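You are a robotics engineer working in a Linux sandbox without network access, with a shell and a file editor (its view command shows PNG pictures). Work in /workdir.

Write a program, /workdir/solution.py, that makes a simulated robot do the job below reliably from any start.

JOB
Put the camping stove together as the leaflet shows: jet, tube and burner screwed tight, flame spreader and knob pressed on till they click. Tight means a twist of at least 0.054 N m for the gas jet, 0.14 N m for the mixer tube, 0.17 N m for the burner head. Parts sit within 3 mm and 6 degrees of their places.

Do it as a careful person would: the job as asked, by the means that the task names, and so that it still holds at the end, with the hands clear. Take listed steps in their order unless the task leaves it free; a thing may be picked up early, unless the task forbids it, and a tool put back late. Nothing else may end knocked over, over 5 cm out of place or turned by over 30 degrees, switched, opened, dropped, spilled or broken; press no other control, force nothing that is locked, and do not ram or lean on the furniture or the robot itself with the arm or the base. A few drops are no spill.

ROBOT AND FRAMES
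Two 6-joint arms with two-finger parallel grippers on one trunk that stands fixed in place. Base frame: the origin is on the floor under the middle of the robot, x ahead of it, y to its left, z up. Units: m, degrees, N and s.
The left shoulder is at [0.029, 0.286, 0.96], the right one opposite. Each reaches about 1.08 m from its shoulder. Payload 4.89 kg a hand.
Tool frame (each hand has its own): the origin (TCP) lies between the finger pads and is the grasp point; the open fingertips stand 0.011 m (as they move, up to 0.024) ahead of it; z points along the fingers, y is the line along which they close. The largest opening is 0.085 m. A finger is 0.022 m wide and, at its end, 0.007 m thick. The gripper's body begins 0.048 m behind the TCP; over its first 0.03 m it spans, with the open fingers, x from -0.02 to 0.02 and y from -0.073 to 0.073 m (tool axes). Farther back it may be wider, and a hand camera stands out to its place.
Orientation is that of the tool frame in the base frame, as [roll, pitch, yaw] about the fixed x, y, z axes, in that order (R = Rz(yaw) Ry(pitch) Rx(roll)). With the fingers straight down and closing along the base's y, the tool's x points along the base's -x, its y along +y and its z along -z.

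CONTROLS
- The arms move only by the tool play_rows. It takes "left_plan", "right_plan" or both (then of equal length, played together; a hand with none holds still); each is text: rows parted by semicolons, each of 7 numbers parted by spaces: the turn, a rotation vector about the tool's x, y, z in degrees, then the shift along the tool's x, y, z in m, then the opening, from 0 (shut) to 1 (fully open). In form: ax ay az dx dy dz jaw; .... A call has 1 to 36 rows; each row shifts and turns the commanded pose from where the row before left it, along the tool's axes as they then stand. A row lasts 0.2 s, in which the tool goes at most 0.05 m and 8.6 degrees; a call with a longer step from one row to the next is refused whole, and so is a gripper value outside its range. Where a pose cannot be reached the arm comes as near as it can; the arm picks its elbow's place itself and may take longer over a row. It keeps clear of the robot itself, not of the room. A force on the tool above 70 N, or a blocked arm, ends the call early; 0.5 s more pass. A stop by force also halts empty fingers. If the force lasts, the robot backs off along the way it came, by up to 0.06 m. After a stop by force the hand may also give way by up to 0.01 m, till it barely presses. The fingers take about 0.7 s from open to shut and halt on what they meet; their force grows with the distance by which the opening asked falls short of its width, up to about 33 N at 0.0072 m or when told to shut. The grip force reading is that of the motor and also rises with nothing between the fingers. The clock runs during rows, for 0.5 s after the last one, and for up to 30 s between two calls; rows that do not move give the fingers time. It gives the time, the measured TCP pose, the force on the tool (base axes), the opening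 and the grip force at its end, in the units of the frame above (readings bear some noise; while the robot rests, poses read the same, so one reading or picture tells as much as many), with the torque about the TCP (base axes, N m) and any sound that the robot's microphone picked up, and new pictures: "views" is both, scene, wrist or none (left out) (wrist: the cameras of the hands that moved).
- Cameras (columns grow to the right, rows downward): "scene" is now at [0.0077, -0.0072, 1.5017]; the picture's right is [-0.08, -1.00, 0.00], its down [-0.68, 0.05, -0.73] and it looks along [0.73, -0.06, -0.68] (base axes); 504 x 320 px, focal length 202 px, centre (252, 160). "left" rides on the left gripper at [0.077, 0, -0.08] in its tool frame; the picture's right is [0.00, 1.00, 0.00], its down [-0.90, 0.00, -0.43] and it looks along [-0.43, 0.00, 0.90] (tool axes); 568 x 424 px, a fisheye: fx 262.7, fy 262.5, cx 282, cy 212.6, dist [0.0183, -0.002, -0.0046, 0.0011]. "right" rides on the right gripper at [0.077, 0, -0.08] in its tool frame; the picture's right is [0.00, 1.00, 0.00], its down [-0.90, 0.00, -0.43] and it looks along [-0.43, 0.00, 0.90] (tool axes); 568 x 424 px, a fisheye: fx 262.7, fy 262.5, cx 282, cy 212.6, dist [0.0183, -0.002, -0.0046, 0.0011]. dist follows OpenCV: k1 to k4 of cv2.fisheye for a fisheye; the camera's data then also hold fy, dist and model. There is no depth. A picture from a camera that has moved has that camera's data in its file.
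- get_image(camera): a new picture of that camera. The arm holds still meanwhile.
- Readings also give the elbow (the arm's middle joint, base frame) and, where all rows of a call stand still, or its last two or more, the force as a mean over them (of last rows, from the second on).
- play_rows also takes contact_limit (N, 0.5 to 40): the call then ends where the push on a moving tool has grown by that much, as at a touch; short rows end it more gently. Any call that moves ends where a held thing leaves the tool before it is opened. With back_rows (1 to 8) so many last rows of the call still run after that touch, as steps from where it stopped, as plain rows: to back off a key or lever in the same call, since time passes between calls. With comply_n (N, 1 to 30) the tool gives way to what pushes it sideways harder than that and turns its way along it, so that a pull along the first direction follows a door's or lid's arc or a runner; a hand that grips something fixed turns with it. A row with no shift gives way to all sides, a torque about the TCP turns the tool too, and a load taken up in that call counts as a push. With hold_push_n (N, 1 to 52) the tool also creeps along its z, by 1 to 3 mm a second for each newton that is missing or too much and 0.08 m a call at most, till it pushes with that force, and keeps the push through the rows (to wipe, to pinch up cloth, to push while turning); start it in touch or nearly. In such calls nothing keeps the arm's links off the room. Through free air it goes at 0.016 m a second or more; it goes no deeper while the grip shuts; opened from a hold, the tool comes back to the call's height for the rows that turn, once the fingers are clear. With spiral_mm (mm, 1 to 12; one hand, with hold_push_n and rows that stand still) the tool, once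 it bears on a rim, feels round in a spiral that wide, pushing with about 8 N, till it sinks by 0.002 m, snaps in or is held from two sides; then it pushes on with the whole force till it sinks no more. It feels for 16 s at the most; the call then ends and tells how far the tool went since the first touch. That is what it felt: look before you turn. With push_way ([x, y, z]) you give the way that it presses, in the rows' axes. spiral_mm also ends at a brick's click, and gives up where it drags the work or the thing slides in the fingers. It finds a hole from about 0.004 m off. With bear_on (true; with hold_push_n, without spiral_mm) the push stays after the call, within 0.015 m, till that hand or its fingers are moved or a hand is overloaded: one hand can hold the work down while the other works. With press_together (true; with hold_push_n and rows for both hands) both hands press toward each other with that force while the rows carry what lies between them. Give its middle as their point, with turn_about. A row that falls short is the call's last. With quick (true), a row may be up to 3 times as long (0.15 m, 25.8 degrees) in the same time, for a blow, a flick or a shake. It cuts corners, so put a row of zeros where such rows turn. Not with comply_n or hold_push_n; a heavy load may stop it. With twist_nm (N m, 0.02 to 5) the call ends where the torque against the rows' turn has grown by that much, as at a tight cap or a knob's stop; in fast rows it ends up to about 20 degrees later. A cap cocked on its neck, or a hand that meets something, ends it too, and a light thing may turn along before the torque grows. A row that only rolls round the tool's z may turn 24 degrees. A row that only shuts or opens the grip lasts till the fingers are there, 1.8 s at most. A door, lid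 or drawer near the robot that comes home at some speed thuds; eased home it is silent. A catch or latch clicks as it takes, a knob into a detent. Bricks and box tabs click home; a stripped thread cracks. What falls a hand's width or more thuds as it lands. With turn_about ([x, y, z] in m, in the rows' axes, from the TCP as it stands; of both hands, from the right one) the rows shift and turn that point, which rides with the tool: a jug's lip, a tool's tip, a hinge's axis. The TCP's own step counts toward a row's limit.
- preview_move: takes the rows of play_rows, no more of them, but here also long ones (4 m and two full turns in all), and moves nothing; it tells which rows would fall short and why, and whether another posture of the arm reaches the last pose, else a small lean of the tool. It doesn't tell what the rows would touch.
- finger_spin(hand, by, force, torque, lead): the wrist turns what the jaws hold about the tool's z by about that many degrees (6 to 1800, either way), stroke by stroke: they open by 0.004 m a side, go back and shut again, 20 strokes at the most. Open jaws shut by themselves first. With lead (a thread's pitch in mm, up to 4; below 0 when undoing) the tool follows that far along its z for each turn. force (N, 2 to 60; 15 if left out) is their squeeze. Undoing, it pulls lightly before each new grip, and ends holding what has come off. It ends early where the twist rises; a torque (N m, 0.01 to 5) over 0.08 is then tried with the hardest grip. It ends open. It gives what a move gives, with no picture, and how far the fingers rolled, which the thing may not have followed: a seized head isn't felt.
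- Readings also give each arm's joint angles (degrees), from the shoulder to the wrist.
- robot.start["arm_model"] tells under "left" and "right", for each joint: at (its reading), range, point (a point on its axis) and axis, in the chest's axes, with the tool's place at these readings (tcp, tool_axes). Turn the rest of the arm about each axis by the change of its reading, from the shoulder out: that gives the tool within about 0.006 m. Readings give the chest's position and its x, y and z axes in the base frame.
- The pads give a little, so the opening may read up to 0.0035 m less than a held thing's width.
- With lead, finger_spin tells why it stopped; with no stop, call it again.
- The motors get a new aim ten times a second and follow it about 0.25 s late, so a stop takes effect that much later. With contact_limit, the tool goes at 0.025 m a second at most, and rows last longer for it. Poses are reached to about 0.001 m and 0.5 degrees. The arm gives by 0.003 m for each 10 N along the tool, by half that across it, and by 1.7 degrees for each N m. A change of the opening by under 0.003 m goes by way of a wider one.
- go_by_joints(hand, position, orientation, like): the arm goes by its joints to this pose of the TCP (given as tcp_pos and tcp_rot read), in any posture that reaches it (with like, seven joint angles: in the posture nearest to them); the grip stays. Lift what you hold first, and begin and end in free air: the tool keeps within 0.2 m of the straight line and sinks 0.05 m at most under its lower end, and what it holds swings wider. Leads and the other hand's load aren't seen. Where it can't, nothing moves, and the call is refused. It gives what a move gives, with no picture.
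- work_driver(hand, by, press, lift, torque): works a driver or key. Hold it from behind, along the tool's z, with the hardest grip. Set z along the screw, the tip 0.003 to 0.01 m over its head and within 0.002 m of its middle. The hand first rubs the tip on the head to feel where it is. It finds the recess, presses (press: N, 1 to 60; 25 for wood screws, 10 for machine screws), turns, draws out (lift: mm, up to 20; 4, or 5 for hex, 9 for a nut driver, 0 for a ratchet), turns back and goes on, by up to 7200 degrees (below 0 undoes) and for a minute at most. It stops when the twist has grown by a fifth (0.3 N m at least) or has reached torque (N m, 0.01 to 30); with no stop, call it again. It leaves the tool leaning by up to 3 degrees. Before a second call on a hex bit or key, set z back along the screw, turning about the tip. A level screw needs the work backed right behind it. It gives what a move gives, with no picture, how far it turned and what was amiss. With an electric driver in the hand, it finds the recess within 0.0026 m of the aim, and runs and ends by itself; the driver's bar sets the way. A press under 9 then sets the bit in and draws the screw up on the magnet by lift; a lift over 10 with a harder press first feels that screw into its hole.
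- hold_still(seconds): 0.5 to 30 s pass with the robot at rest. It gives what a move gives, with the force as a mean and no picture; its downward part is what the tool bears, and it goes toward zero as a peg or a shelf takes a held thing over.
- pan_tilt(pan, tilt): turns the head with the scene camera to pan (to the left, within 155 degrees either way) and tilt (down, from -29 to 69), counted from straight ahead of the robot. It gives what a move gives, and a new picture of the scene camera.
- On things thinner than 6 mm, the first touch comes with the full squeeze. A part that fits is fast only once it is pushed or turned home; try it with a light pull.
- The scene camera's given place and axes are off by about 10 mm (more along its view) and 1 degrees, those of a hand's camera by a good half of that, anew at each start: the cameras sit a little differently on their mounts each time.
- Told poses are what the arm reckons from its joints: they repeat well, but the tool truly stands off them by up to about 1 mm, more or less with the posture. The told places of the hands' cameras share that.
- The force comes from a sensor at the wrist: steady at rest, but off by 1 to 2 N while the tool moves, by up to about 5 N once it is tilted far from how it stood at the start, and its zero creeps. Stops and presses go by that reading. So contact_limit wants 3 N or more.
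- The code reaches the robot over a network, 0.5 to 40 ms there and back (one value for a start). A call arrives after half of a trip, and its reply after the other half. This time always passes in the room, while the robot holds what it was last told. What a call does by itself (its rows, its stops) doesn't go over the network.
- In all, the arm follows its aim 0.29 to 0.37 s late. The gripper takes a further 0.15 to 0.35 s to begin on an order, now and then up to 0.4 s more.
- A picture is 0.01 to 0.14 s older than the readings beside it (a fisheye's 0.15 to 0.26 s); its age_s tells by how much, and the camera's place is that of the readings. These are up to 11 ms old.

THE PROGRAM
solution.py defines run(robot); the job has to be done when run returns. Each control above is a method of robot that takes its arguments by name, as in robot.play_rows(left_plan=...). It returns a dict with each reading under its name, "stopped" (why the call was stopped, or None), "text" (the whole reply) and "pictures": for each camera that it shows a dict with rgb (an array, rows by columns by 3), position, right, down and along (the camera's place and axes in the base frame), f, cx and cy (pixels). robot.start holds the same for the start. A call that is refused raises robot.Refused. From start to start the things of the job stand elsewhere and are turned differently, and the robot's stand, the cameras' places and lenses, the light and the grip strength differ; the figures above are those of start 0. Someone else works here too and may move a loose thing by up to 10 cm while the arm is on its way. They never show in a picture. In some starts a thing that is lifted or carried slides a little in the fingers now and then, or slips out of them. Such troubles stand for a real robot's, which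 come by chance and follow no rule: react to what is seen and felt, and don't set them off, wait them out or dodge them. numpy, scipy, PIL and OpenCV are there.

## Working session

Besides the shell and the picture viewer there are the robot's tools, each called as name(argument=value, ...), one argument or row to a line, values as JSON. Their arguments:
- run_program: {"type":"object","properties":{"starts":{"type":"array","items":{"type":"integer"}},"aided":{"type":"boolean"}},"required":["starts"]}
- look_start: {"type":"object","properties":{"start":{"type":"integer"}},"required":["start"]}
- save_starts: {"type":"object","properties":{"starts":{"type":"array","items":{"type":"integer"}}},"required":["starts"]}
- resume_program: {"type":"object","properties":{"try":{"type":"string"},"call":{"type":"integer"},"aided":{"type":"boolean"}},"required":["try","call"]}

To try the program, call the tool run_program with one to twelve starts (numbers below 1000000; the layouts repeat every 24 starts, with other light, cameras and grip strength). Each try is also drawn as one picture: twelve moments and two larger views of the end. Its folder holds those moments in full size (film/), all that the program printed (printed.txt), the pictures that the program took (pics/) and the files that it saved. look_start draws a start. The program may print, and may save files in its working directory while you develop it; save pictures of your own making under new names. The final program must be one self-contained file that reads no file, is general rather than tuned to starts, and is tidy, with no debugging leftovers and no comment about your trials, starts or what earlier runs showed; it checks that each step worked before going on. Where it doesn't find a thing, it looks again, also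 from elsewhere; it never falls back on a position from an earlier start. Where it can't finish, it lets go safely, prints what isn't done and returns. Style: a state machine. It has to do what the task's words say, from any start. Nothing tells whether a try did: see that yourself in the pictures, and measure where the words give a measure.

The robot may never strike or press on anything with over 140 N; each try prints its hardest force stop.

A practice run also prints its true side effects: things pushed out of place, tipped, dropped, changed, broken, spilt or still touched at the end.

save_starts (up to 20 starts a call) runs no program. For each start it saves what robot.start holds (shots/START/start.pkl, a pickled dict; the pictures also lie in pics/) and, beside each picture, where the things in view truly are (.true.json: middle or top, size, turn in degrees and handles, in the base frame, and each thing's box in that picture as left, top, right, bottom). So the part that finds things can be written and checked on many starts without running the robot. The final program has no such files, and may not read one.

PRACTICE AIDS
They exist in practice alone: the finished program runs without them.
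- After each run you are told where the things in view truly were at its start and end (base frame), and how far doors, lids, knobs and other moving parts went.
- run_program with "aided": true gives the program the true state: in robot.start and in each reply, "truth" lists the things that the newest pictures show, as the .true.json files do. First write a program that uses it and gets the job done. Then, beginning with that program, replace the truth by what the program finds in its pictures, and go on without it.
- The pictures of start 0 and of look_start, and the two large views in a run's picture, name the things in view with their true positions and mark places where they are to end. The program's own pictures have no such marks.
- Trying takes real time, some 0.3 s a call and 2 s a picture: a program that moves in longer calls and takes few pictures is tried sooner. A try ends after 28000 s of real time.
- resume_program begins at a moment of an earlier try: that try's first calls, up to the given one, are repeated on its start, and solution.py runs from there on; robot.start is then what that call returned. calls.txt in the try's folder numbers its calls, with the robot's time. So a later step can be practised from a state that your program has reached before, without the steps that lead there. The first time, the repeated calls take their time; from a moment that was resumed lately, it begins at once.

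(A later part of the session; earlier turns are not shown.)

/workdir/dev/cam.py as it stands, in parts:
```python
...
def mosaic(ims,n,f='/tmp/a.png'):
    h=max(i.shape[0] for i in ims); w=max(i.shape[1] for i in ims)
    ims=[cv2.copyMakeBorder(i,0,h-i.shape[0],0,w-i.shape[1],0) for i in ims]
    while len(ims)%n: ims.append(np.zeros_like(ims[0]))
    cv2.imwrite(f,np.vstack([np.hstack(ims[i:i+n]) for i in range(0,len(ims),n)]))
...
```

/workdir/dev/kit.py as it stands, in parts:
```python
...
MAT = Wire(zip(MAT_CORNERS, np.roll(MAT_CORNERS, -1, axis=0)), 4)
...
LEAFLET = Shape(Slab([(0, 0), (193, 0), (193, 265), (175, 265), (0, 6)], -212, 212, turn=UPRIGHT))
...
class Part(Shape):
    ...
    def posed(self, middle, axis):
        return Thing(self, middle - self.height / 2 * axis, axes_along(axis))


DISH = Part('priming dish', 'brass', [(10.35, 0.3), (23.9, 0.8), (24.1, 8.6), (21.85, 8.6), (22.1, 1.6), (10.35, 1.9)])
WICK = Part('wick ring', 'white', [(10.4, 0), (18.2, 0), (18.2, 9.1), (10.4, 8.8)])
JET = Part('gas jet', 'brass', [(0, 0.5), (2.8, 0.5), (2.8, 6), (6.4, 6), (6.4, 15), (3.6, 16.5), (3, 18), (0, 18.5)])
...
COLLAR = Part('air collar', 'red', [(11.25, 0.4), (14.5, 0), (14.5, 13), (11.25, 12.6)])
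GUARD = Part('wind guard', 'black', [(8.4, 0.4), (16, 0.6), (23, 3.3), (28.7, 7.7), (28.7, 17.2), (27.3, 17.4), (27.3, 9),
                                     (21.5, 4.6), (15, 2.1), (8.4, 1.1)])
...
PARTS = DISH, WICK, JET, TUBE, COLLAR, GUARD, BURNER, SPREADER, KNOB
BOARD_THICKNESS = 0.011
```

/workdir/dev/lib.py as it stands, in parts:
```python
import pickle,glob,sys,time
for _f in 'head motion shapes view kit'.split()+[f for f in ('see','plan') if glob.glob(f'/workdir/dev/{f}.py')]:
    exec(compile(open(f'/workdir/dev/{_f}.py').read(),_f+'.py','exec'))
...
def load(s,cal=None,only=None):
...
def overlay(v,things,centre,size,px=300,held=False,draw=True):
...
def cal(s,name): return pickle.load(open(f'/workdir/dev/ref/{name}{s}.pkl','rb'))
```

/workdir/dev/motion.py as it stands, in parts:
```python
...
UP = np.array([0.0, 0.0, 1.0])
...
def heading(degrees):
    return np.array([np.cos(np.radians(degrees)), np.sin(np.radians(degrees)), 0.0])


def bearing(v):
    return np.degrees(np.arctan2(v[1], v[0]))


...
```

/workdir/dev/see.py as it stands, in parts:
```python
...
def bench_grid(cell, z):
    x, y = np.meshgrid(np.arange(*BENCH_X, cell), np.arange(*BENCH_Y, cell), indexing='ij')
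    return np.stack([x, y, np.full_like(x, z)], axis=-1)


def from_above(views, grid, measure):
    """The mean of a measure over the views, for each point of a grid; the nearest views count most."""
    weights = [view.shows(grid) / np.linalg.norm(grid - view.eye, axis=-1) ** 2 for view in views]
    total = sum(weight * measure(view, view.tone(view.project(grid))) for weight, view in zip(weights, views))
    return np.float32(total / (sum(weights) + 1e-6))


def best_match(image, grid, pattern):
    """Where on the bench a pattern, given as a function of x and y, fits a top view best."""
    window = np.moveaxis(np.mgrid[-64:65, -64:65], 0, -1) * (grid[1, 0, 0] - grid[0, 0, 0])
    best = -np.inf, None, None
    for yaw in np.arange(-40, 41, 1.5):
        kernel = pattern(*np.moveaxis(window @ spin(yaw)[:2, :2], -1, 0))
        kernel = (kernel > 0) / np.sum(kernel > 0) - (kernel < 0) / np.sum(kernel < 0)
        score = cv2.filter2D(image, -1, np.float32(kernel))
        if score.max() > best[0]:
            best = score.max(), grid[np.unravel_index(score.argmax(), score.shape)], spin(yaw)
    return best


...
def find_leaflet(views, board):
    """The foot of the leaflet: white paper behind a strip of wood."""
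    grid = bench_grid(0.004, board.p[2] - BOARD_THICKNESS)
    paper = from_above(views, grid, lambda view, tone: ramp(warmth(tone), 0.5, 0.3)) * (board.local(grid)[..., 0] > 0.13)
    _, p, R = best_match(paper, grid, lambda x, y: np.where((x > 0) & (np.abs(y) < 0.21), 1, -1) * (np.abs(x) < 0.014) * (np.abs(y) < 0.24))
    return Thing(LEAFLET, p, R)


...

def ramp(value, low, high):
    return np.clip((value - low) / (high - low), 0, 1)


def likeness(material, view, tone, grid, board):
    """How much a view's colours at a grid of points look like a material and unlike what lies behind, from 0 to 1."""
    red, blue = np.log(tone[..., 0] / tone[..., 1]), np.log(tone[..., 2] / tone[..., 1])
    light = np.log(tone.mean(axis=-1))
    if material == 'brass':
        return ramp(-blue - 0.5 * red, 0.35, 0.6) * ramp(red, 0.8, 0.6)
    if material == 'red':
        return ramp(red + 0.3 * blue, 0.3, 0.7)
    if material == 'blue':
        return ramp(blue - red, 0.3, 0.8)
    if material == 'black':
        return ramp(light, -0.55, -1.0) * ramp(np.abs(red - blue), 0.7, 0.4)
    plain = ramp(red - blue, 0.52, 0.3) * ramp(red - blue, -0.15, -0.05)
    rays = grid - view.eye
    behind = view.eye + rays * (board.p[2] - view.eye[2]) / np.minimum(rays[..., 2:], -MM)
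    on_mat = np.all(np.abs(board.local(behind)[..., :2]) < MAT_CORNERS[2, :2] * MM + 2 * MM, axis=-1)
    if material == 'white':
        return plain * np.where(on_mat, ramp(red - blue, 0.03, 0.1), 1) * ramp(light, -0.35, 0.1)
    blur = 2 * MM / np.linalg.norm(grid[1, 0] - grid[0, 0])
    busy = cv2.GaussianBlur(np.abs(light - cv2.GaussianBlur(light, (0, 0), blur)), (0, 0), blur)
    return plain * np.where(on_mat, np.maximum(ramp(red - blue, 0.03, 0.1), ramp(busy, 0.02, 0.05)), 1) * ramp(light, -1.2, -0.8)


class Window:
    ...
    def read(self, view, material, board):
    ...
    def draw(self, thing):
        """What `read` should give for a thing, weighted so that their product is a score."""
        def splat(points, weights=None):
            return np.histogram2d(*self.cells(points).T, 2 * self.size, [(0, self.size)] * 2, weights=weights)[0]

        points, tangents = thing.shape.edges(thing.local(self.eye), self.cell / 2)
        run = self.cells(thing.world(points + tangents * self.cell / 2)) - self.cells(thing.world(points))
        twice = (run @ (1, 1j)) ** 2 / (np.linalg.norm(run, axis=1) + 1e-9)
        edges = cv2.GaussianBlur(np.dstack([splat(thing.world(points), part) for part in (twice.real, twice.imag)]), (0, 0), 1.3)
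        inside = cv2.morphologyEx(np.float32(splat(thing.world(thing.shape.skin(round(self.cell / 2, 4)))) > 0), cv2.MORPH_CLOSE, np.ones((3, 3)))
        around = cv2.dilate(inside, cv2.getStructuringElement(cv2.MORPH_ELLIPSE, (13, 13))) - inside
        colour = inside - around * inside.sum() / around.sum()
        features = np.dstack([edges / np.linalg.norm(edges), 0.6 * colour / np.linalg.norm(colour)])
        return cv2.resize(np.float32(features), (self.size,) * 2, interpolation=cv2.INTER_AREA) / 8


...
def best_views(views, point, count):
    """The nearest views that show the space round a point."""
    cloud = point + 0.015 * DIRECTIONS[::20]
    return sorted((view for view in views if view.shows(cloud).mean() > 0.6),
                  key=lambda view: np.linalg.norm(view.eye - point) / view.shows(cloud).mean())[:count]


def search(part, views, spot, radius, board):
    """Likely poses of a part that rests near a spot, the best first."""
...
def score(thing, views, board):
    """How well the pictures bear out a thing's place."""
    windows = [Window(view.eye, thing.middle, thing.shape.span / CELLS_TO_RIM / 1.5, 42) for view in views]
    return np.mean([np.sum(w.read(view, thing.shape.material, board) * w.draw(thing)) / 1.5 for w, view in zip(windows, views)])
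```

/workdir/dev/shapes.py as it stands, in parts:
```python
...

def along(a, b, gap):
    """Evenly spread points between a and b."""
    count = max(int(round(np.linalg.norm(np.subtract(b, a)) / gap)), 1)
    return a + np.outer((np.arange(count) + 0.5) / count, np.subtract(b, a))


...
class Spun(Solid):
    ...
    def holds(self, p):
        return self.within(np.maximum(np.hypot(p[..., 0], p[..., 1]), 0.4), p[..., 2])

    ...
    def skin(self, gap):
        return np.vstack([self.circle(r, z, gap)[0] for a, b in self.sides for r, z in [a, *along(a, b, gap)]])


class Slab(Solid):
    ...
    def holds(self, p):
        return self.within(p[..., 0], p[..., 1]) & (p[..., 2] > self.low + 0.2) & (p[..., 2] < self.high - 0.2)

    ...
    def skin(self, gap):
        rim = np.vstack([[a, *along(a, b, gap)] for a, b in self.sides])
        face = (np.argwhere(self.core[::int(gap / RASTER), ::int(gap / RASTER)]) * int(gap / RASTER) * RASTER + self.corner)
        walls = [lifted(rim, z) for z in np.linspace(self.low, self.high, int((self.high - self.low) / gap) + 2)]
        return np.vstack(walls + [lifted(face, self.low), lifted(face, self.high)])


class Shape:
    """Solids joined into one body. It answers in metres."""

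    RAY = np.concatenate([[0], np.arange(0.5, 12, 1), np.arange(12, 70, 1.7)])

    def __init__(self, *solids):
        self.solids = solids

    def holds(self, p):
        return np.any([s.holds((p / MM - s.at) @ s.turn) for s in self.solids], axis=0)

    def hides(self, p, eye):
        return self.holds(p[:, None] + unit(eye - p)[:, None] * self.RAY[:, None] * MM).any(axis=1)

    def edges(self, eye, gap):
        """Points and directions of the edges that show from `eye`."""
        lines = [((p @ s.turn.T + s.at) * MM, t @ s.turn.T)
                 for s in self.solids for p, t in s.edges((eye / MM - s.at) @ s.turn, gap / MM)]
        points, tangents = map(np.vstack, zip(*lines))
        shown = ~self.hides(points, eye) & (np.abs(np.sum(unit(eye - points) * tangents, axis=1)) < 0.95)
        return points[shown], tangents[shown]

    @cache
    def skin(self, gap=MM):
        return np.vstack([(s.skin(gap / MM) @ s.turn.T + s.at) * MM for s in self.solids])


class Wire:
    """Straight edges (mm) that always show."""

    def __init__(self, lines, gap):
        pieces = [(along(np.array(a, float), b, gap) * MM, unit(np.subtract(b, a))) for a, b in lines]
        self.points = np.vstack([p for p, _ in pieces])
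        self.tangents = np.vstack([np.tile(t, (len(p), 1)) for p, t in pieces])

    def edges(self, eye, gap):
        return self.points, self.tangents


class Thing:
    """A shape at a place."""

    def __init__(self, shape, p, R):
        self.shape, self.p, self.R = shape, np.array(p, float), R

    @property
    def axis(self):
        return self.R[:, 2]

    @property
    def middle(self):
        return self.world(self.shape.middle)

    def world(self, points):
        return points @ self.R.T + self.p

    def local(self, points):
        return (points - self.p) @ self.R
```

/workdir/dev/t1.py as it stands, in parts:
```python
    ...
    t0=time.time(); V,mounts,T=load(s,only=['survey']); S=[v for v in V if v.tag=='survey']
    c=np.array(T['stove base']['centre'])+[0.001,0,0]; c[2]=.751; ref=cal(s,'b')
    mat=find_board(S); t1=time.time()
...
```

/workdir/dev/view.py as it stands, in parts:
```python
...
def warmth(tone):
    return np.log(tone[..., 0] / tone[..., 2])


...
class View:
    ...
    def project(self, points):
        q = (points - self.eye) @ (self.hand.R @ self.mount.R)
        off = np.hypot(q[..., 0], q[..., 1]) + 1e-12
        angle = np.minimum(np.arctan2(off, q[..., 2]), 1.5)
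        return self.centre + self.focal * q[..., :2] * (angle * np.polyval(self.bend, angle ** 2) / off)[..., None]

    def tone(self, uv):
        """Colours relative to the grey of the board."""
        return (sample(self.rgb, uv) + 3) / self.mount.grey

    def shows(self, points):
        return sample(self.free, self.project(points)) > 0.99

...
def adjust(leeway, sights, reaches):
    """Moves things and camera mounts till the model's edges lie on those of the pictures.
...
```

```bash
cd /workdir/dev; export OMP_NUM_THREADS=1 OPENBLAS_NUM_THREADS=1; cat >> see.py <<'E'


def clashes(thing, other):
    """Whether a part can't be there, because another thing is."""
    if getattr(other.shape, 'material', None) == thing.shape.material and thing.shape is not JET:
        if np.linalg.norm(thing.middle - other.middle) < max(thing.shape.radius, other.shape.radius):
            return True
    return other.shape.holds(other.local(thing.world(thing.shape.skin(2 * MM)))).mean() > 0.12


def candidates(part, views, board, others):
    """Spots on the table where the colours suggest a part."""
    cell = 0.002
    grid = bench_grid(cell, board.p[2] + part.height / 2 - 0.006)
    like = from_above(views, grid, lambda view, tone: likeness(part.material, view, tone, grid, board))
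    wood = cv2.morphologyEx(np.uint8(from_above(views, grid, lambda view, tone: warmth(tone)) > 0.45), cv2.MORPH_OPEN, np.ones((9, 9)))
    wood[np.all(np.abs(board.local(grid)[..., :2]) < MAT_CORNERS[2, :2] * MM, axis=-1)] = 1
    table = cv2.dilate(cv2.morphologyEx(wood, cv2.MORPH_CLOSE, np.ones((41, 41))), np.ones((7, 7)))
    taken = np.zeros_like(wood)
    for other in others:
        points = other.world(other.shape.skin(8 * MM if other.shape is LEAFLET else 2 * MM))
        cells = np.int32((points[:, :2] - grid[0, 0, :2]) / cell + 0.5)
        taken[tuple(np.clip(cells, 0, np.subtract(taken.shape, 1)).T)] = 1
    like *= table * (1 - cv2.morphologyEx(taken, cv2.MORPH_CLOSE, np.ones((7, 7))))
    size = part.radius / cell
    peaks = cv2.GaussianBlur(like, (0, 0), 0.7 * size) - cv2.GaussianBlur(like, (0, 0), 1.6 * size)
    spots, least = [], max(0.2 * peaks.max(), 0.01)
    while len(spots) < 5 and peaks.max() > least:
        spots.append(grid[np.unravel_index(peaks.argmax(), peaks.shape)])
        peaks[np.linalg.norm(grid - spots[-1], axis=-1) < 0.02] = 0
    return spots


def find_part(part, views, board, others, spots=None):
    """The best place for a part in these views, with its score."""
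    spots = [(spot, 0.012) for spot in spots or candidates(part, views, board, others)]
    spots += [(other.middle, 0.02) for other in others if part is JET and other.shape in (DISH, GUARD)]
    guesses = []
    for spot, radius in spots:
        seen = best_views(views, spot, 6)
        if len(seen) > 1:
            guesses += [(rough, thing, seen) for rough, thing in search(part, seen, spot, radius, board)
                        if not any(clashes(thing, other) for other in others)]
    best = 0, None
    for _, thing, seen in sorted(guesses, key=lambda guess: -guess[0])[:4]:
        adjust({thing: [0.003] * 3 + [0.15] * 3}, [(view, thing, False) for view in seen], (3, 2, 2))
        best = max(best, (score(thing, seen, board), thing), key=lambda pair: pair[0])
    return best
E
cat > t9.py <<'E'
from lib import *
for s in map(int,sys.argv[1:]):
    V,mounts,T=load(s,'a'); b=Thing(MAT,*cal(s,'a')['board']['left']); S=[v for v in V if v.tag=='survey']; t0=time.time()
    L=find_leaflet(S,b); t=T['stove leaflet']; f=np.array(t['centre'])-.0965*heading(t['yaw']+90); line=f"{s} L{((L.p-f)[:2]*1000).round()} {bearing(L.R[:,0])-t['yaw']-90:.1f}"
    others=[L,Thing(PEGS,b.p,b.R),Thing(HOLDERS,b.p,b.R),Thing(BASE,b.p+[.005,0,0],b.R)]+[Thing(SUPPORT,b.world(a*MM),b.R) for a in HOLDER_PLACES]
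    for part in (COLLAR,KNOB,GUARD,WICK,DISH,BURNER,SPREADER,TUBE,JET):
        t=[v.truth[part.name] for v in S if part.name in v.truth][0]; c=np.array(t['centre'])
        sc,th=find_part(part,S,b,others)
        if th is None: line+=f' {part.name[-4:]} NONE'; continue
        others.append(th); tilt=np.degrees(np.arccos(abs(th.axis[2]) if part in(WICK,COLLAR) else th.axis[2])); e=np.linalg.norm(th.middle-c)*1000
        line+=f" {part.name[-4:]} {sc:.2f}"+(f" !!e{e:.1f} t{tilt:.0f}/{t['tilt']}" if e>2.5 or abs(tilt-t['tilt'])>7 else '')
    print(line,round(time.time()-t0),flush=True)
E
python t9.py $(seq 0 11) > /tmp/o1 & python t9.py $(seq 12 23) >/tmp/o2; wait; cat /tmp/o1 /tmp/o2
```

```text
0 L[ 5. -1.] -0.5 llar 0.82 knob 0.55 uard 0.70 ring 0.75 dish 0.75 head 0.59 ader 0.54 tube 0.36  jet 0.50 !!e1.2 t19/0 33
1 L[ 1. -1.] -1.0 llar 0.78 knob 0.64 !!e0.8 t8/0 uard 0.71 ring 0.71 dish 0.75 head 0.64 ader 0.43 tube 0.45  jet 0.53 33
2 L[ 3. -0.] -0.5 llar 0.83 knob 0.63 uard 0.72 ring 0.75 dish 0.77 head 0.60 ader 0.54 tube 0.41  jet 0.50 33
3 L[0. 9.] -0.5 llar 0.80 knob 0.62 uard 0.63 ring 0.70 dish 0.75 head 0.55 ader 0.37 tube 0.36  jet 0.48 !!e1.5 t13/0 31
4 L[2. 0.] 0.0 llar 0.81 knob 0.64 uard 0.68 ring 0.72 dish 0.80 head 0.60 ader 0.43 tube 0.15 !!e642.6 t57/0  jet 0.46 !!e2.9 t167/0 28
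5 L[4. 1.] -0.5 llar 0.84 knob 0.51 uard 0.70 ring 0.62 dish 0.76 head 0.60 ader 0.29 !!e442.9 t17/90 tube NONE  jet 0.51 31
6 L[-0.  5.] -1.0 llar 0.70 knob 0.60 !!e0.4 t8/0 uard 0.72 ring 0.71 dish 0.77 head 0.57 ader 0.52 tube 0.37  jet 0.47 !!e1.3 t28/0 31
7 L[3. 3.] -1.0 llar 0.79 knob 0.61 uard 0.73 ring 0.74 dish 0.79 head 0.61 ader 0.43 tube 0.32  jet 0.53 33
8 L[ 3. -2.] 0.5 llar 0.84 knob 0.65 uard 0.74 ring 0.76 dish 0.80 head 0.66 ader 0.52 tube 0.39  jet 0.52 !!e1.3 t21/0 32
9 L[  4. -10.] 0.5 llar 0.81 knob 0.66 uard 0.72 ring 0.74 dish 0.75 head 0.60 ader 0.46 !!e0.9 t7/0 tube NONE  jet 0.50 33
10 L[ 2. -1.] -0.5 llar 0.84 knob 0.65 uard 0.70 ring 0.80 dish 0.72 !!e0.5 t9/0 head 0.63 ader 0.45 tube 0.37  jet 0.48 28
11 L[ 2. -1.] -0.5 llar 0.86 knob 0.68 uard 0.73 ring 0.76 dish 0.83 head 0.64 ader 0.55 tube 0.45  jet 0.54 22
12 L[3. 9.] 0.5 llar 0.77 knob 0.56 uard NONE ring 0.73 dish 0.73 head 0.62 ader 0.46 tube 0.33  jet 0.44 !!e2.9 t20/0 29
13 L[3. 1.] 0.0 llar 0.79 knob 0.64 uard 0.77 ring 0.79 dish 0.78 head 0.62 ader 0.43 tube 0.33  jet 0.36 33
14 L[1. 2.] -0.5 llar 0.67 knob 0.63 uard 0.64 ring 0.79 dish 0.78 head 0.45 ader 0.41 tube 0.21 !!e790.1 t27/0  jet 0.52 32
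15 L[3. 3.] 0.5 llar 0.82 knob 0.60 !!e1.5 t24/0 uard 0.75 ring 0.81 dish 0.80 head 0.59 ader 0.53 tube 0.31  jet 0.51 !!e1.1 t31/0 33
16 L[1. 2.] 0.0 llar 0.81 knob 0.62 uard 0.74 ring 0.75 dish 0.78 head 0.57 ader 0.55 tube NONE  jet 0.53 29
17 L[3. 2.] -0.5 llar 0.79 knob 0.61 !!e0.6 t9/0 uard NONE ring 0.77 dish 0.75 head 0.55 ader 0.51 tube 0.44  jet 0.53 29
18 L[1. 1.] 0.0 llar 0.79 knob 0.47 uard 0.68 ring 0.81 dish 0.71 !!e1.7 t8/0 head 0.50 ader 0.47 tube NONE  jet 0.49 29
19 L[1. 1.] 0.0 llar 0.82 knob 0.62 uard 0.77 ring 0.60 dish 0.73 head 0.60 ader 0.53 !!e1.1 t7/0 tube 0.41  jet 0.46 31
20 L[4. 2.] 0.5 llar 0.75 knob 0.59 uard 0.63 !!e3.1 t4/0 ring 0.71 dish 0.64 head 0.60 ader 0.47 tube 0.38  jet 0.40 33
21 L[2. 3.] 0.0 llar 0.83 knob 0.63 uard NONE ring NONE dish 0.78 head 0.59 ader 0.36 !!e479.0 t7/0 tube 0.46  jet 0.47 !!e2.1 t103/90 27
22 L[ 0. -2.] 0.5 llar 0.79 knob 0.53 uard 0.74 ring 0.84 dish 0.82 head 0.58 ader 0.43 tube 0.35  jet 0.51 !!e1.1 t19/0 30
23 L[3. 0.] 0.0 llar 0.86 knob 0.57 uard 0.74 ring 0.77 dish 0.78 head 0.41 ader 0.47 tube 0.37  jet 0.49 !!e3.1 t169/0 23
```

```bash
cd /workdir/dev; export OMP_NUM_THREADS=1 OPENBLAS_NUM_THREADS=1; cat > /tmp/v.py <<'E'
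import sys; sys.path.insert(0,'/workdir/dev')
from lib import *
ims=[]
for s,part in ((4,TUBE),(5,SPREADER),(9,TUBE),(12,GUARD),(14,TUBE),(16,TUBE),(17,GUARD),(18,TUBE),(21,GUARD),(21,WICK),(21,SPREADER)):
    V,mounts,T=load(s,'a',['survey']); b=Thing(MAT,*cal(s,'a')['board']['left']); S=V; L=find_leaflet(S,b)
    others=[L,Thing(PEGS,b.p,b.R),Thing(HOLDERS,b.p,b.R),Thing(BASE,b.p+[.005,0,0],b.R)]+[Thing(SUPPORT,b.world(a*MM),b.R) for a in HOLDER_PLACES]
    t=[v.truth[part.name] for v in S if part.name in v.truth][0]; c=np.array(t['centre']); W=best_views(S,c,6)
    sp=candidates(part,S,b,others); r=search(part,W,c,.012,b)[0] if W else None
    print(s,part.name,c*1000,(c-b.p)*1000,len(W),[round(np.linalg.norm((x-c)[:2])*1000) for x in sp],r and (r[0],[clashes(r[1],o) for o in others]))
    ims+=[overlay(v,[],c,.12,145) for v in (W+W+W+S)[:3]]
mosaic(ims,12)
E
python /tmp/v.py
```

```text
4 mixer tube [ 731. -140.  763.] [-144.29 -140.14   11.71] 6 [87, 629, 831, 610, 840] (np.float32(0.38486418), [np.False_, np.False_, np.False_, np.False_, np.False_, np.False_, np.False_])
5 flame spreader [ 722. -242.  754.] [-153.19 -241.24    2.35] 6 [538, 442, 6, 530, 635] (np.float32(0.30186352), [np.False_, np.False_, np.False_, np.False_, np.False_, np.False_, np.False_])
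9 mixer tube [652. 191. 763.] [-173.12  191.18   11.69] 6 [471, 573, 681, 665, 649] (np.float32(0.28991887), [np.False_, np.False_, np.False_, np.False_, np.False_, np.False_, np.False_])
12 wind guard [860.  82. 760.] [ 36.14 132.38  10.19] 6 [516, 520, 516, 518, 523] (np.float32(0.71153766), [np.False_, np.False_, np.False_, np.False_, np.False_, np.False_, np.False_])
14 mixer tube [873. 112. 774.] [ 98.21 111.96  23.57] 6 [392, 783, 525, 585, 560] (np.float32(0.3251849), [np.False_, np.False_, np.False_, np.False_, np.False_, np.False_, np.False_])
16 mixer tube [931. 156. 774.] [105.47 156.17  22.76] 6 [276, 468, 805, 467, 475] (np.float32(0.34694493), [np.False_, np.False_, np.False_, np.False_, np.False_, np.False_, np.False_])
17 wind guard [950.  75. 760.] [ 75.53 125.44   9.49] 6 [523, 524, 523, 524, 526] (np.float32(0.7870713), [np.False_, np.False_, np.False_, np.False_, np.False_, np.False_, np.False_])
18 mixer tube [703. 163. 763.] [-171.57  163.37   12.52] 6 [402, 518, 66, 502, 598] (np.float32(0.34997764), [np.False_, np.False_, np.False_, np.False_, np.False_, np.False_, np.False_])
21 wind guard [616. 136. 749.] [-158.58  186.37   -1.94] 6 [570, 559, 501, 509, 518] (np.float32(0.55803543), [np.False_, np.False_, np.False_, np.False_, np.False_, np.False_, np.False_])
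21 wick ring [741. 227. 745.] [-33.58 277.37  -5.94] 6 [463, 509, 529, 521, 467] (np.float32(0.79185206), [np.False_, np.False_, np.False_, np.False_, np.False_, np.False_, np.False_])
21 flame spreader [ 610. -234.  751.] [-164.58 -183.63    0.06] 4 [2, 794, 503, 478, 808] (np.float32(0.37575686), [np.False_, np.False_, np.False_, np.False_, np.False_, np.False_, np.False_])
```

View /tmp/a.png

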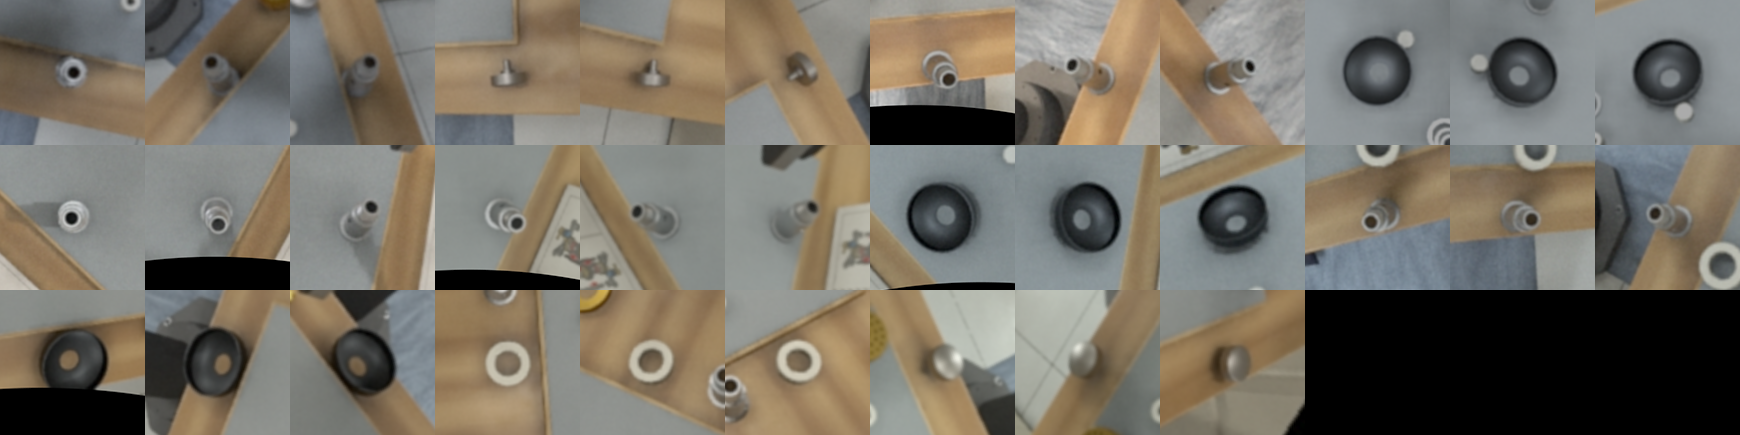

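```bash
cd /workdir/dev; export OMP_NUM_THREADS=1 OPENBLAS_NUM_THREADS=1; python - <<'E'
s=open('see.py').read()
a=s.index('def candidates'); b=s.index('def find_part')
s=s[:a]+'''class TopView:
    """The table round the board as some views show it."""

    CELL = 0.002

    def __init__(self, views, board):
        self.views, self.board = views, board
        self.grid = board.p + np.moveaxis(np.mgrid[-0.28:0.24:self.CELL, -0.48:0.48:self.CELL, 0.002:0.003:1], 0, -1)[:, :, 0]
        tones = [view.tone(view.project(self.grid)) for view in views]
        self.layers = list(zip(views, tones, view_weights(views, self.grid)))
        wood = np.uint8(sum(weight * warmth(tone) for _, tone, weight in self.layers) > 0.45)
        wood[np.all(np.abs(board.local(self.grid)[..., :2]) < MAT_CORNERS[2, :2] * MM + 0.006, axis=-1)] = 1
        pieces = cv2.connectedComponents(cv2.morphologyEx(wood, cv2.MORPH_OPEN, np.ones((7, 7))))[1]
        outline = cv2.convexHull(cv2.findNonZero(np.uint8(pieces == pieces[tuple(self.cells(board.p))])))
        self.table = cv2.fillConvexPoly(np.zeros_like(wood), outline, 1) * (sum(weight > 0 for _, _, weight in self.layers) > 1)

    def cells(self, points):
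        return np.clip(np.int32((points[..., :2] - self.grid[0, 0, :2]) / self.CELL + 0.5), 0, np.subtract(self.grid.shape[:2], 1))

    def candidates(self, part, others):
        """Spots where the colours suggest a part."""
        like = sum(weight * likeness(part.material, view, tone, self.grid, self.board) for view, tone, weight in self.layers)
        taken = np.zeros_like(self.table)
        for other in others:
            taken[tuple(self.cells(other.world(other.shape.skin(8 * MM if other.shape is LEAFLET else 2 * MM))).T)] = 1
        free = self.table * (1 - cv2.dilate(cv2.morphologyEx(taken, cv2.MORPH_CLOSE, np.ones((7, 7))), np.ones((3, 3))))
        inner, outer = (cv2.GaussianBlur(like * free, (0, 0), size * part.radius / self.CELL) for size in (0.7, 1.6))
        peaks, spots = (inner - outer) * free, []
        while len(spots) < 6 and peaks.max() > 0.03:
            spots.append(self.grid[np.unravel_index(peaks.argmax(), peaks.shape)])
            peaks[np.linalg.norm(self.grid - spots[-1], axis=-1) < 0.012 + part.radius] = 0
        return spots


'''+s[b:]
a=s.index('def from_above'); b=s.index('def best_match')
s=s[:a]+'''def view_weights(views, grid):
    """Each view's share in the points of a grid; the nearest views count most."""
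    weights = np.float32([view.shows(grid) / np.linalg.norm(grid - view.eye, axis=-1) ** 2 for view in views])
    return weights / (weights.sum(axis=0) + 1e-6)


def warmth_from_above(views, grid):
    return sum(weight * warmth(view.tone(view.project(grid))) for weight, view in zip(view_weights(views, grid), views))


'''+s[b:]
s=s.replace("from_above(views, grid, lambda view, tone: warmth(tone))","warmth_from_above(views, grid)")
s=s.replace("from_above(views, grid, lambda view, tone: ramp(warmth(tone), 0.5, 0.3))","ramp(warmth_from_above(views, grid), 0.5, 0.3)")
s=s.replace("def find_part(part, views, board, others, spots=None):","def find_part(part, spots, views, board, others):").replace("for spot in spots or candidates(part, views, board, others)]","for spot in spots]")
open('see.py','w').write(s)
s=open('t9.py').read()
s=s.replace("    for part in","    top=TopView(S,b)\n    for part in").replace("find_part(part,S,b,others)","find_part(part,top.candidates(part,others),S,b,others)").replace("line=f\"{s} L{((L.p-f)[:2]*1000).round()} {bearing(L.R[:,0])-t['yaw']-90:.1f}\"","line=f'{s}'+' L!!'*int(np.abs(L.p-f)[0]>.006)").replace("e>2.5 or abs(tilt-t['tilt'])>7","e>3.5 or abs(tilt-t['tilt'])>35")
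open('t9.py','w').write(s)
E
python t9.py $(seq 0 11) > /tmp/o1 & python t9.py $(seq 12 23) >/tmp/o2; wait; cat /tmp/o1 /tmp/o2 | sed 's/llar\|knob\|uard\|ring\|dish\|head//g; s/ 0\./ ./g; s/  / /g'
```

```text
0 .82 .55 .70 .75 .75 .59 ader .54 tube .33 jet .51 23
1 .78 .64 .71 .71 .75 .64 ader .43 tube .45 jet .53 23
2 .83 .63 .72 .75 .77 .60 ader .54 tube .41 jet .50 23
3 .80 .62 .64 .70 .76 .55 ader .37 tube .36 jet .48 19
4 .81 .64 .68 .72 .80 .60 ader .43 tube .41 jet .46 19
5 .84 .51 .69 .62 .76 .60 ader .28 !!e442.5 t18/90 tube .19 !!e220.7 t61/0 jet .51 21
6 .70 .60 .72 .71 .73 .54 ader .52 tube .36 jet .47 !!e1.5 t147/0 20
7 .79 .61 .73 .74 .79 .61 ader .43 tube .32 jet .53 19
8 .84 .64 .75 .76 .80 .66 ader .52 tube .39 jet .53 18
9 .81 .66 .71 .77 .75 .60 ader .47 tube .29 jet .50 21
10 .84 .65 .70 .80 .73 .63 ader .45 tube .37 jet .48 22
11 .86 .68 .73 .76 .82 .64 ader .55 tube .45 jet .54 21
12 .77 .59 .68 .73 .73 .61 ader .46 tube .33 !!e3.8 t2/0 jet .45 24
13 .79 .63 .75 .79 .78 .62 ader .42 tube .33 jet .36 22
14 .65 .62 .64 .79 .78 .44 ader .41 tube .34 jet .52 23
15 .82 .60 .75 .81 .80 .59 ader .53 tube .29 jet .50 20
16 .81 .62 .74 .75 .78 .57 ader .55 tube .35 jet .53 20
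17 .79 .61 .75 .77 .76 .55 ader .51 tube .44 jet .54 21
18 .78 .47 .65 !!e5.1 t9/0 .81 .71 .49 ader .47 tube .38 jet .48 20
19 .82 .62 .77 .60 .73 .60 ader .53 tube .41 jet .45 19
20 .67 .59 .63 !!e4.7 t11/0 .71 .65 .60 ader .47 tube .37 jet .41 !!e2.6 t18/90 20
21 .83 .62 .59 .77 .78 .59 ader .35 !!e501.9 t163/0 tube .19 !!e500.7 t23/0 jet .45 21
22 .79 .53 .74 .84 .82 .59 ader .43 tube .35 jet .50 !!e2.4 t164/0 21
23 .86 .57 .74 .77 .79 .41 ader .47 tube .37 jet .49 20
```

```bash
cd /workdir/dev; export OMP_NUM_THREADS=1 OPENBLAS_NUM_THREADS=1; python - <<'E'
s=open('see.py').read()
a=s.index('def find_part')
s=s[:a]+'''def ground(board, points):
    """The height of the board or the table under points."""
    on_board = np.all(np.abs(board.local(points)[..., :2]) < BOARD_HALF, axis=-1)
    return board.p[2] - BOARD_THICKNESS * ~on_board


def refine(thing, views, board):
    """Fits a guess to the pictures, freely and standing level; gives the better fit and its score."""
    part = thing.shape
    level = part.posed(thing.middle, np.sign(thing.axis[2]) * UP)
    adjust({thing: [0.003] * 3 + [0.15] * 3}, [(view, thing, False) for view in views], (3, 2, 2))
    fits = [(score(thing, views, board), thing)]
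    if abs(thing.axis[2]) > 0.8:
        level.p[2] += ground(board, level.middle) + part.height / 2 - level.middle[2]
        adjust({level: [0.003, 0.003, 0.0007, 1e-5, 1e-5, 1e-5]}, [(view, level, False) for view in views], (4, 3, 2, 2))
        fits.append((score(level, views, board) + (0.025 if level.axis[2] > 0 else 0.005), level))
    return max(fits, key=lambda fit: fit[0])


def guesses(part, spots, views, board, others):
    """Fitted places for a part near these spots, with their scores."""
    spots = [(spot, 0.012) for spot in spots] + [(other.middle, 0.02) for other in others if part is JET and other.shape in (DISH, GUARD)]
    rough = []
    for spot, radius in spots:
        seen = best_views(views, spot, 6)
        if len(seen) > 1:
            found = [(value, thing, seen) for value, thing in search(part, seen, spot, radius, board)]
            rough += [guess for guess in found if guess[0] > 0.75 * found[0][0] and not any(clashes(guess[1], other) for other in others)]
    least = 0.6 * max([0.2] + [value for value, _, _ in rough])
    return [refine(thing, seen, board) for value, thing, seen in rough if value > least]
'''
open('see.py','w').write(s)
s=open('kit.py').read()
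s=s.replace("BOARD_THICKNESS = 0.011","BOARD_THICKNESS, BOARD_HALF = 0.011, np.array([0.13, 0.25])")
open('kit.py','w').write(s)
E
cat > t10.py <<'E'
from lib import *
ims=[]
for s in map(int,sys.argv[2:]):
    V,mounts,T=load(s,'a'); B=cal(s,'a')['board']; line=f'{s}'; t0=time.time(); c0=np.array(T['stove base']['centre'])+[0.001,0,0]; c0[2]=.751
    for part in PARTS:
        if sys.argv[1]!='all' and part.name[-3:] not in sys.argv[1]: continue
        W=[v for v in V if v.tag==part.name]
        if not W: continue
        b=Thing(MAT,*B[W[0].name]); t=W[-1].truth.get(part.name)
        if t is None or W[0].truth.get(part.name,t)['centre']!=t['centre']: continue
        c=np.array(t['centre'])+b.p-c0
        G=sorted(guesses(part,[c+[.002,-.002,0]],W,b,[]),key=lambda g:-g[0])
        if not G: line+=f' {part.name[-4:]} NONE'; continue
        sc,th=G[0]; sym=part in(WICK,COLLAR); tilt=np.degrees(np.arccos(np.clip(abs(th.axis[2]) if sym else th.axis[2],-1,1))); e=np.linalg.norm(th.middle-c)*1000
        alt=[x for x,o in G if (abs(o.axis@th.axis) if sym else o.axis@th.axis)<.8]; gap=sc-alt[0] if alt else 1
        line+=f" {sc:.2f}"[0::1].replace('0.','.')+(f" [{part.name[-4:]} e{e:.1f} t{tilt:.0f}/{t['tilt']} gap {gap:.2f}]" if e>1.8 or abs(tilt-t['tilt'])>4 or gap<.025 else '')
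    print(line,round(time.time()-t0),flush=True)
E
python t10.py all $(seq 0 11) > /tmp/o1 & python t10.py all $(seq 12 23) >/tmp/o2; wait; cat /tmp/o1 /tmp/o2
```

```text
0 .67 .69 .57 .34 .79 .65 .58 .54 .62 7
1 .75 .72 .59 .40 .72 .67 .62 .39 .60 5
2 .75 .67 .54 .35 .78 .60 .57 .54 .59 6
3 .66 [dish e3.3 t15/20 gap 0.06] .75 .53 .40 .78 .76 .45 .56 .57 5
4 .79 .72 .57 .42 .84 .63 [uard e1.8 t30/30 gap 0.10] .54 .37 .57 5
5 .75 .65 .49 .33 .82 .64 .58 .29 .65 6
6 .78 .84 .47 .38 [tube e1.4 t92/96 gap 1.00] .71 .71 .57 .56 .58 5
7 .78 .69 .53 .33 .78 .71 .58 .38 .64 5
8 .79 .71 .53 [ jet e0.4 t0/0 gap 0.02] .43 .80 .72 .59 .57 .59 5
9 .70 .77 .48 [ jet e0.5 t94/90 gap 0.11] .44 .78 .69 .59 .50 .60 5
10 .78 .80 .43 .41 .84 .71 .62 .42 .62 5
11 .79 .70 .61 .43 .80 .67 .61 .58 .57 5
12 .78 .72 .56 .34 .71 .68 .60 .54 .65 7
13 .74 .72 .34 [ jet e0.9 t86/90 gap 0.07] .35 .79 .71 .54 .39 .60 5
14 .77 .80 .49 .33 .73 .72 .49 .36 .61 5
15 .77 .76 .53 .36 .80 .69 .58 .57 .63 5
16 .78 .52 .55 .34 .81 .74 .58 .54 .61 5
17 .75 .71 .56 .45 .73 .68 .61 .53 .59 5
18 .77 .76 .53 .42 .78 .69 .47 .45 .64 5
19 .77 .62 .55 .39 .78 .71 .60 .56 .59 5
20 .65 [dish e3.2 t16/23 gap 0.09] .79 .46 .41 .74 .68 .59 .47 .63 5
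21 .78 .79 .45 [ jet e1.3 t80/90 gap 0.10] .45 .80 .72 .58 .52 .60 5
22 .79 .78 .54 .39 .82 .74 .59 .48 .60 6
23 .77 .67 .57 .33 .84 .73 .62 .45 .62 5
```

```bash
cd /workdir/dev
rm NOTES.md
cat > head.py <<'E'
"""Puts the camping stove together: finds each part with the hands' cameras, fits it by touch and checks it."""
from dataclasses import dataclass
from functools import cache

import cv2
import numpy as np
from scipy.spatial.transform import Rotation

MM = 0.001
UP = np.array([0.0, 0.0, 1.0])


class Trouble(Exception):
    """A step went otherwise than planned."""


def unit(v):
    return v / np.maximum(np.linalg.norm(v, axis=-1, keepdims=True), 1e-12)


def dot(a, b):
    return np.sum(a * b, axis=-1)


def ramp(value, low, high):
    return np.clip((value - low) / (high - low), 0, 1)


def heading(degrees):
    angle = np.radians(degrees)
    return np.stack([np.cos(angle), np.sin(angle), 0 * angle], axis=-1)


def bearing(v):
    return np.degrees(np.arctan2(v[..., 1], v[..., 0]))


def angle_between(a, b):
    return np.degrees(np.arccos(np.clip(dot(a, b), -1, 1)))


def spin(degrees, about='z'):
    return Rotation.from_rotvec(np.multiply.outer(degrees, np.eye(3)['xyz'.index(about)]), degrees=True).as_matrix()


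def turn_of(R):
    return Rotation.from_matrix(R).as_rotvec(degrees=True)


def axes_along(z):
    """Axes whose z points this way."""
    x = unit(np.cross(z, (0.6, 0.64, 0.48)))
    return np.column_stack([x, np.cross(z, x), z])


def disc(radius):
    return cv2.getStructuringElement(cv2.MORPH_ELLIPSE, (2 * radius + 1,) * 2)
E
python - <<'E'
s=open('shapes.py').read()
s='''

# ---------------------------------------------------------------- shapes

RASTER = 0.1


'''+s[s.index('def along('):]
a=s.index('class Shape'); b=s.index('class Wire')
s=s[:a]+'''class Shape:
    """Solids joined into one body; `covers` take up room but lend no edges. It answers in metres."""

    RAY = np.concatenate([[0], np.arange(0.5, 12, 1), np.arange(12, 70, 1.7)])
    material = None

    def __init__(self, *solids, covers=()):
        self.solids, self.bulk = solids, (*solids, *covers)

    def holds(self, p):
        return np.any([s.holds((p / MM - s.at) @ s.turn) for s in self.bulk], axis=0)

    def hides(self, p, eye):
        return self.holds(p[:, None] + unit(eye - p)[:, None] * self.RAY[:, None] * MM).any(axis=1)

    def edges(self, eye, gap):
        """Points and directions of the edges that show from `eye`."""
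        lines = [((p @ s.turn.T + s.at) * MM, t @ s.turn.T)
                 for s in self.solids for p, t in s.edges((eye / MM - s.at) @ s.turn, gap / MM)]
        points, tangents = map(np.vstack, zip(*lines))
        shown = ~self.hides(points, eye) & (np.abs(dot(unit(eye - points), tangents)) < 0.95)
        return points[shown], tangents[shown]

    @cache
    def skin(self, gap):
        """Points all over the surface."""
        return np.vstack([(s.skin(gap / MM) @ s.turn.T + s.at) * MM for s in self.bulk])


'''+s[b:]
a=s.index('class Thing')
s=s[:a]+'''class Thing:
    """A shape at a place. Without a shape it is just a pose."""

    def __init__(self, shape, p=(0, 0, 0), R=np.eye(3)):
        self.shape, self.p, self.R = shape, np.array(p, float), R

    @property
    def axis(self):
        return self.R[..., 2]

    @property
    def middle(self):
        return self.world(self.shape.middle)

    def world(self, points):
        return points @ self.R.T + self.p

    def local(self, points):
        return (points - self.p) @ self.R

    def carry(self, thing):
        """Where a thing is whose place is given in this one's frame."""
        return Thing(thing.shape, self.world(thing.p), self.R @ thing.R)

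    def see(self, thing):
        """A thing's place in this one's frame."""
        return Thing(thing.shape, self.local(thing.p), self.R.T @ thing.R)

    def moved(self, shift=0, turn=(0, 0, 0), about=None):
        """A copy, turned (degrees) about a point or its own origin, and shifted."""
        about, R = self.p if about is None else about, Rotation.from_rotvec(turn, degrees=True).as_matrix()
        return Thing(self.shape, about + R @ (self.p - about) + shift, R @ self.R)

    def skin(self, gap):
        return self.world(self.shape.skin(gap))


def pose(p, R):
    return Thing(None, p, R)
'''
open('shapes.py','w').write(s)

s=open('see.py').read()
a=s.index('def ramp'); b=s.index('def likeness'); s=s[:a]+s[b:]
s=s.replace("getattr(other.shape, 'material', None)","other.shape.material").replace("thing.world(thing.shape.skin(2 * MM))","thing.skin(2 * MM)").replace("other.world(other.shape.skin(8 * MM if other.shape is LEAFLET else 2 * MM))","other.skin(4 * MM if other.shape is LEAFLET else 2 * MM)").replace("thing.world(thing.shape.skin(round(self.cell / 2, 4)))","thing.skin(round(self.cell / 2, 4))").replace("cv2.getStructuringElement(cv2.MORPH_ELLIPSE, (13, 13))","disc(6)")
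open('see.py','w').write(s)
s=open('lib.py').read()
s=s.replace("'head motion shapes view kit'.split()+[f for f in ('see','plan')","'head shapes kit view see motion'.split()+[f for f in ('plan','job')")
open('lib.py','w').write(s)
E
cat kit.py | head -40; cat see.py | sed -n 45,70p
```

```text
def rod(radius, low, high, **place):
    return Spun([(0, low), (radius, low), (radius, high), (0, high)], **place)


def ring(inner, outer, low, high, **place):
    return Spun([(inner, low), (outer, low), (outer, high), (inner, high)], **place)


@cache
def gripper_pieces(width):
    half, tip = width / 2 / MM, finger_reach(width) / MM
    finger = [(half, tip), (half + 7, tip), (half + 13, tip - 8), (half + 13, tip - 38), (half, tip - 38)]
    links = [(half - 2, tip - 34), (half + 32, tip - 42), (half + 32, tip - 58), (55, -80), (0, -80), (8, -66)]
    flat = np.array([[0, 0, 1], [1, 0, 0], [0, 1, 0]])
    return [Shape(Slab(np.multiply(outline, (side, 1)), -thick, thick, turn=flat))
            for outline, thick in ((finger, 11), (links, 19)) for side in (1, -1)] + [Shape(Slab(box(-31, 31, -37, 37), -100, -62))]


OPEN_FINGERS = Wire([(np.multiply(a, (1, side, 1)), np.multiply(b, (1, side, 1))) for side in (1, -1) for a, b in [
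    ((11, 40, 7.8), (11, 48, 7.8)), ((11, 44.1, 6), (11, 44.1, -22)), ((11, 49.1, 6), (11, 49.1, 1)),
    ((-11, 42.9, 5), (-11, 42.9, -22)), ((7, 42.6, 10.6), (-7, 42.6, 10.6))]], 0.5)
MAT_CORNERS = lifted(box(-126, 126, -246, 246), 0)
MAT = Wire(zip(MAT_CORNERS, np.roll(MAT_CORNERS, -1, axis=0)), 4)
PEGS = Shape(ring(2.6, 7.1, 0, 11.2, at=(0, 205, 0)), rod(6.9, 0, 8.2, at=(0, 130, 0)), rod(6.9, 0, 8.2, at=(-75, -110, 0)), ring(2.7, 8.1, 0, 11.2, at=(-75, -175, 0)))
HEXAGON = [heading(60 * k)[:2] for k in range(6)]
BASE = Shape(
    Spun([(0, 0), (24.9, 0), (24.9, 14.7), (9.6, 15), (9.6, 29), (7.2, 31.5), (7.2, 37.6), (3.1, 37.6), (3.1, 28), (0, 28)]),
    *[Slab(box(15, 75.7, -8.6, 8.6), 3.3, 9.8, turn=spin(a)) for a in (0, 120, 240)],
    *[Slab(box(48.2, 67.8, -5.7, 5.7), 9, 30.7, box(51.6, 64.4, -1.6, 1.6), turn=spin(a)) for a in (0, 120, 240)],
    rod(4.7, 20, 72, at=(0, 0, 10), turn=spin(-90, 'y')), Slab(box(-87.1, -68.8, -9, 9), 2, 18),
    rod(4.1, 5, 30, at=(-78, 0, 10), turn=spin(90, 'x')), rod(2.6, 17, 34, at=(-78, 0, 0)))
UPRIGHT = spin(90, 'x')
LEAFLET = Shape(Slab([(0, 0), (193, 0), (193, 265), (175, 265), (0, 6)], -212, 212, turn=UPRIGHT))
HOLDER_PLACES = np.array([(45, -110, 0), (45, -162, 0), (45, -214, 0)])
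HOLDERS = Shape(*[Slab(box(-9.8, 9.8, -5.8, 5.8), 0, 17.3, box(-6.6, 6.6, -2, 2), at=at) for at in HOLDER_PLACES])
SUPPORT = Shape(Slab([(-6, 0), (6, 0), (6, 77), (8, 83), (34, 99), (34, 108), (-10, 108), (-10, 20), (-6, 20)], -1.5, 1.5, turn=UPRIGHT))



def find_leaflet(views, board):
    """The foot of the leaflet: white paper behind a strip of wood."""
    grid = bench_grid(0.004, board.p[2] - BOARD_THICKNESS)
    paper = ramp(warmth_from_above(views, grid), 0.5, 0.3) * (board.local(grid)[..., 0] > 0.13)
    _, p, R = best_match(paper, grid, lambda x, y: np.where((x > 0) & (np.abs(y) < 0.21), 1, -1) * (np.abs(x) < 0.014) * (np.abs(y) < 0.24))
    return Thing(LEAFLET, p, R)


def calibrate(views, board):
    """Finds where one camera truly sits on its hand; gives the board and the base as that hand sees them."""
    mount, fingers = views[0].mount, Thing(OPEN_FINGERS, np.zeros(3), np.eye(3))
    mat = Thing(MAT, board.p, board.R)
    spots = mat.world(lifted(np.mgrid[-0.11:0.11:0.02, -0.23:0.23:0.02].reshape(2, -1).T, 0))
    mount.grey = mount.grey * np.median(np.vstack([view.tone(view.project(spots))[view.shows(spots)] for view in views]), axis=0)
    level = [0.002, 0.002, 0.005, 0.002, 0.002, 0.003]
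    sights = [(view, mat, False) for view in views] + [(view, fingers, True) for view in views]
    adjust({mount: [0.005] * 6, mat: level}, sights, (4, 3, 2))
    pegs, base = Thing(PEGS, mat.p, mat.R), Thing(BASE, mat.world(np.array([0.005, 0, 0])), mat.R)
    sights += [(view, thing, False) for view in views for thing in (pegs, base)]
    adjust({mount: [0.005] * 6, mat: level, pegs: level, base: level}, sights, (3, 2, 2))
    return mat, base


def likeness(material, view, tone, grid, board):
    """How much a view's colours at a grid of points look like a material and unlike what lies behind, from 0 to 1."""
```

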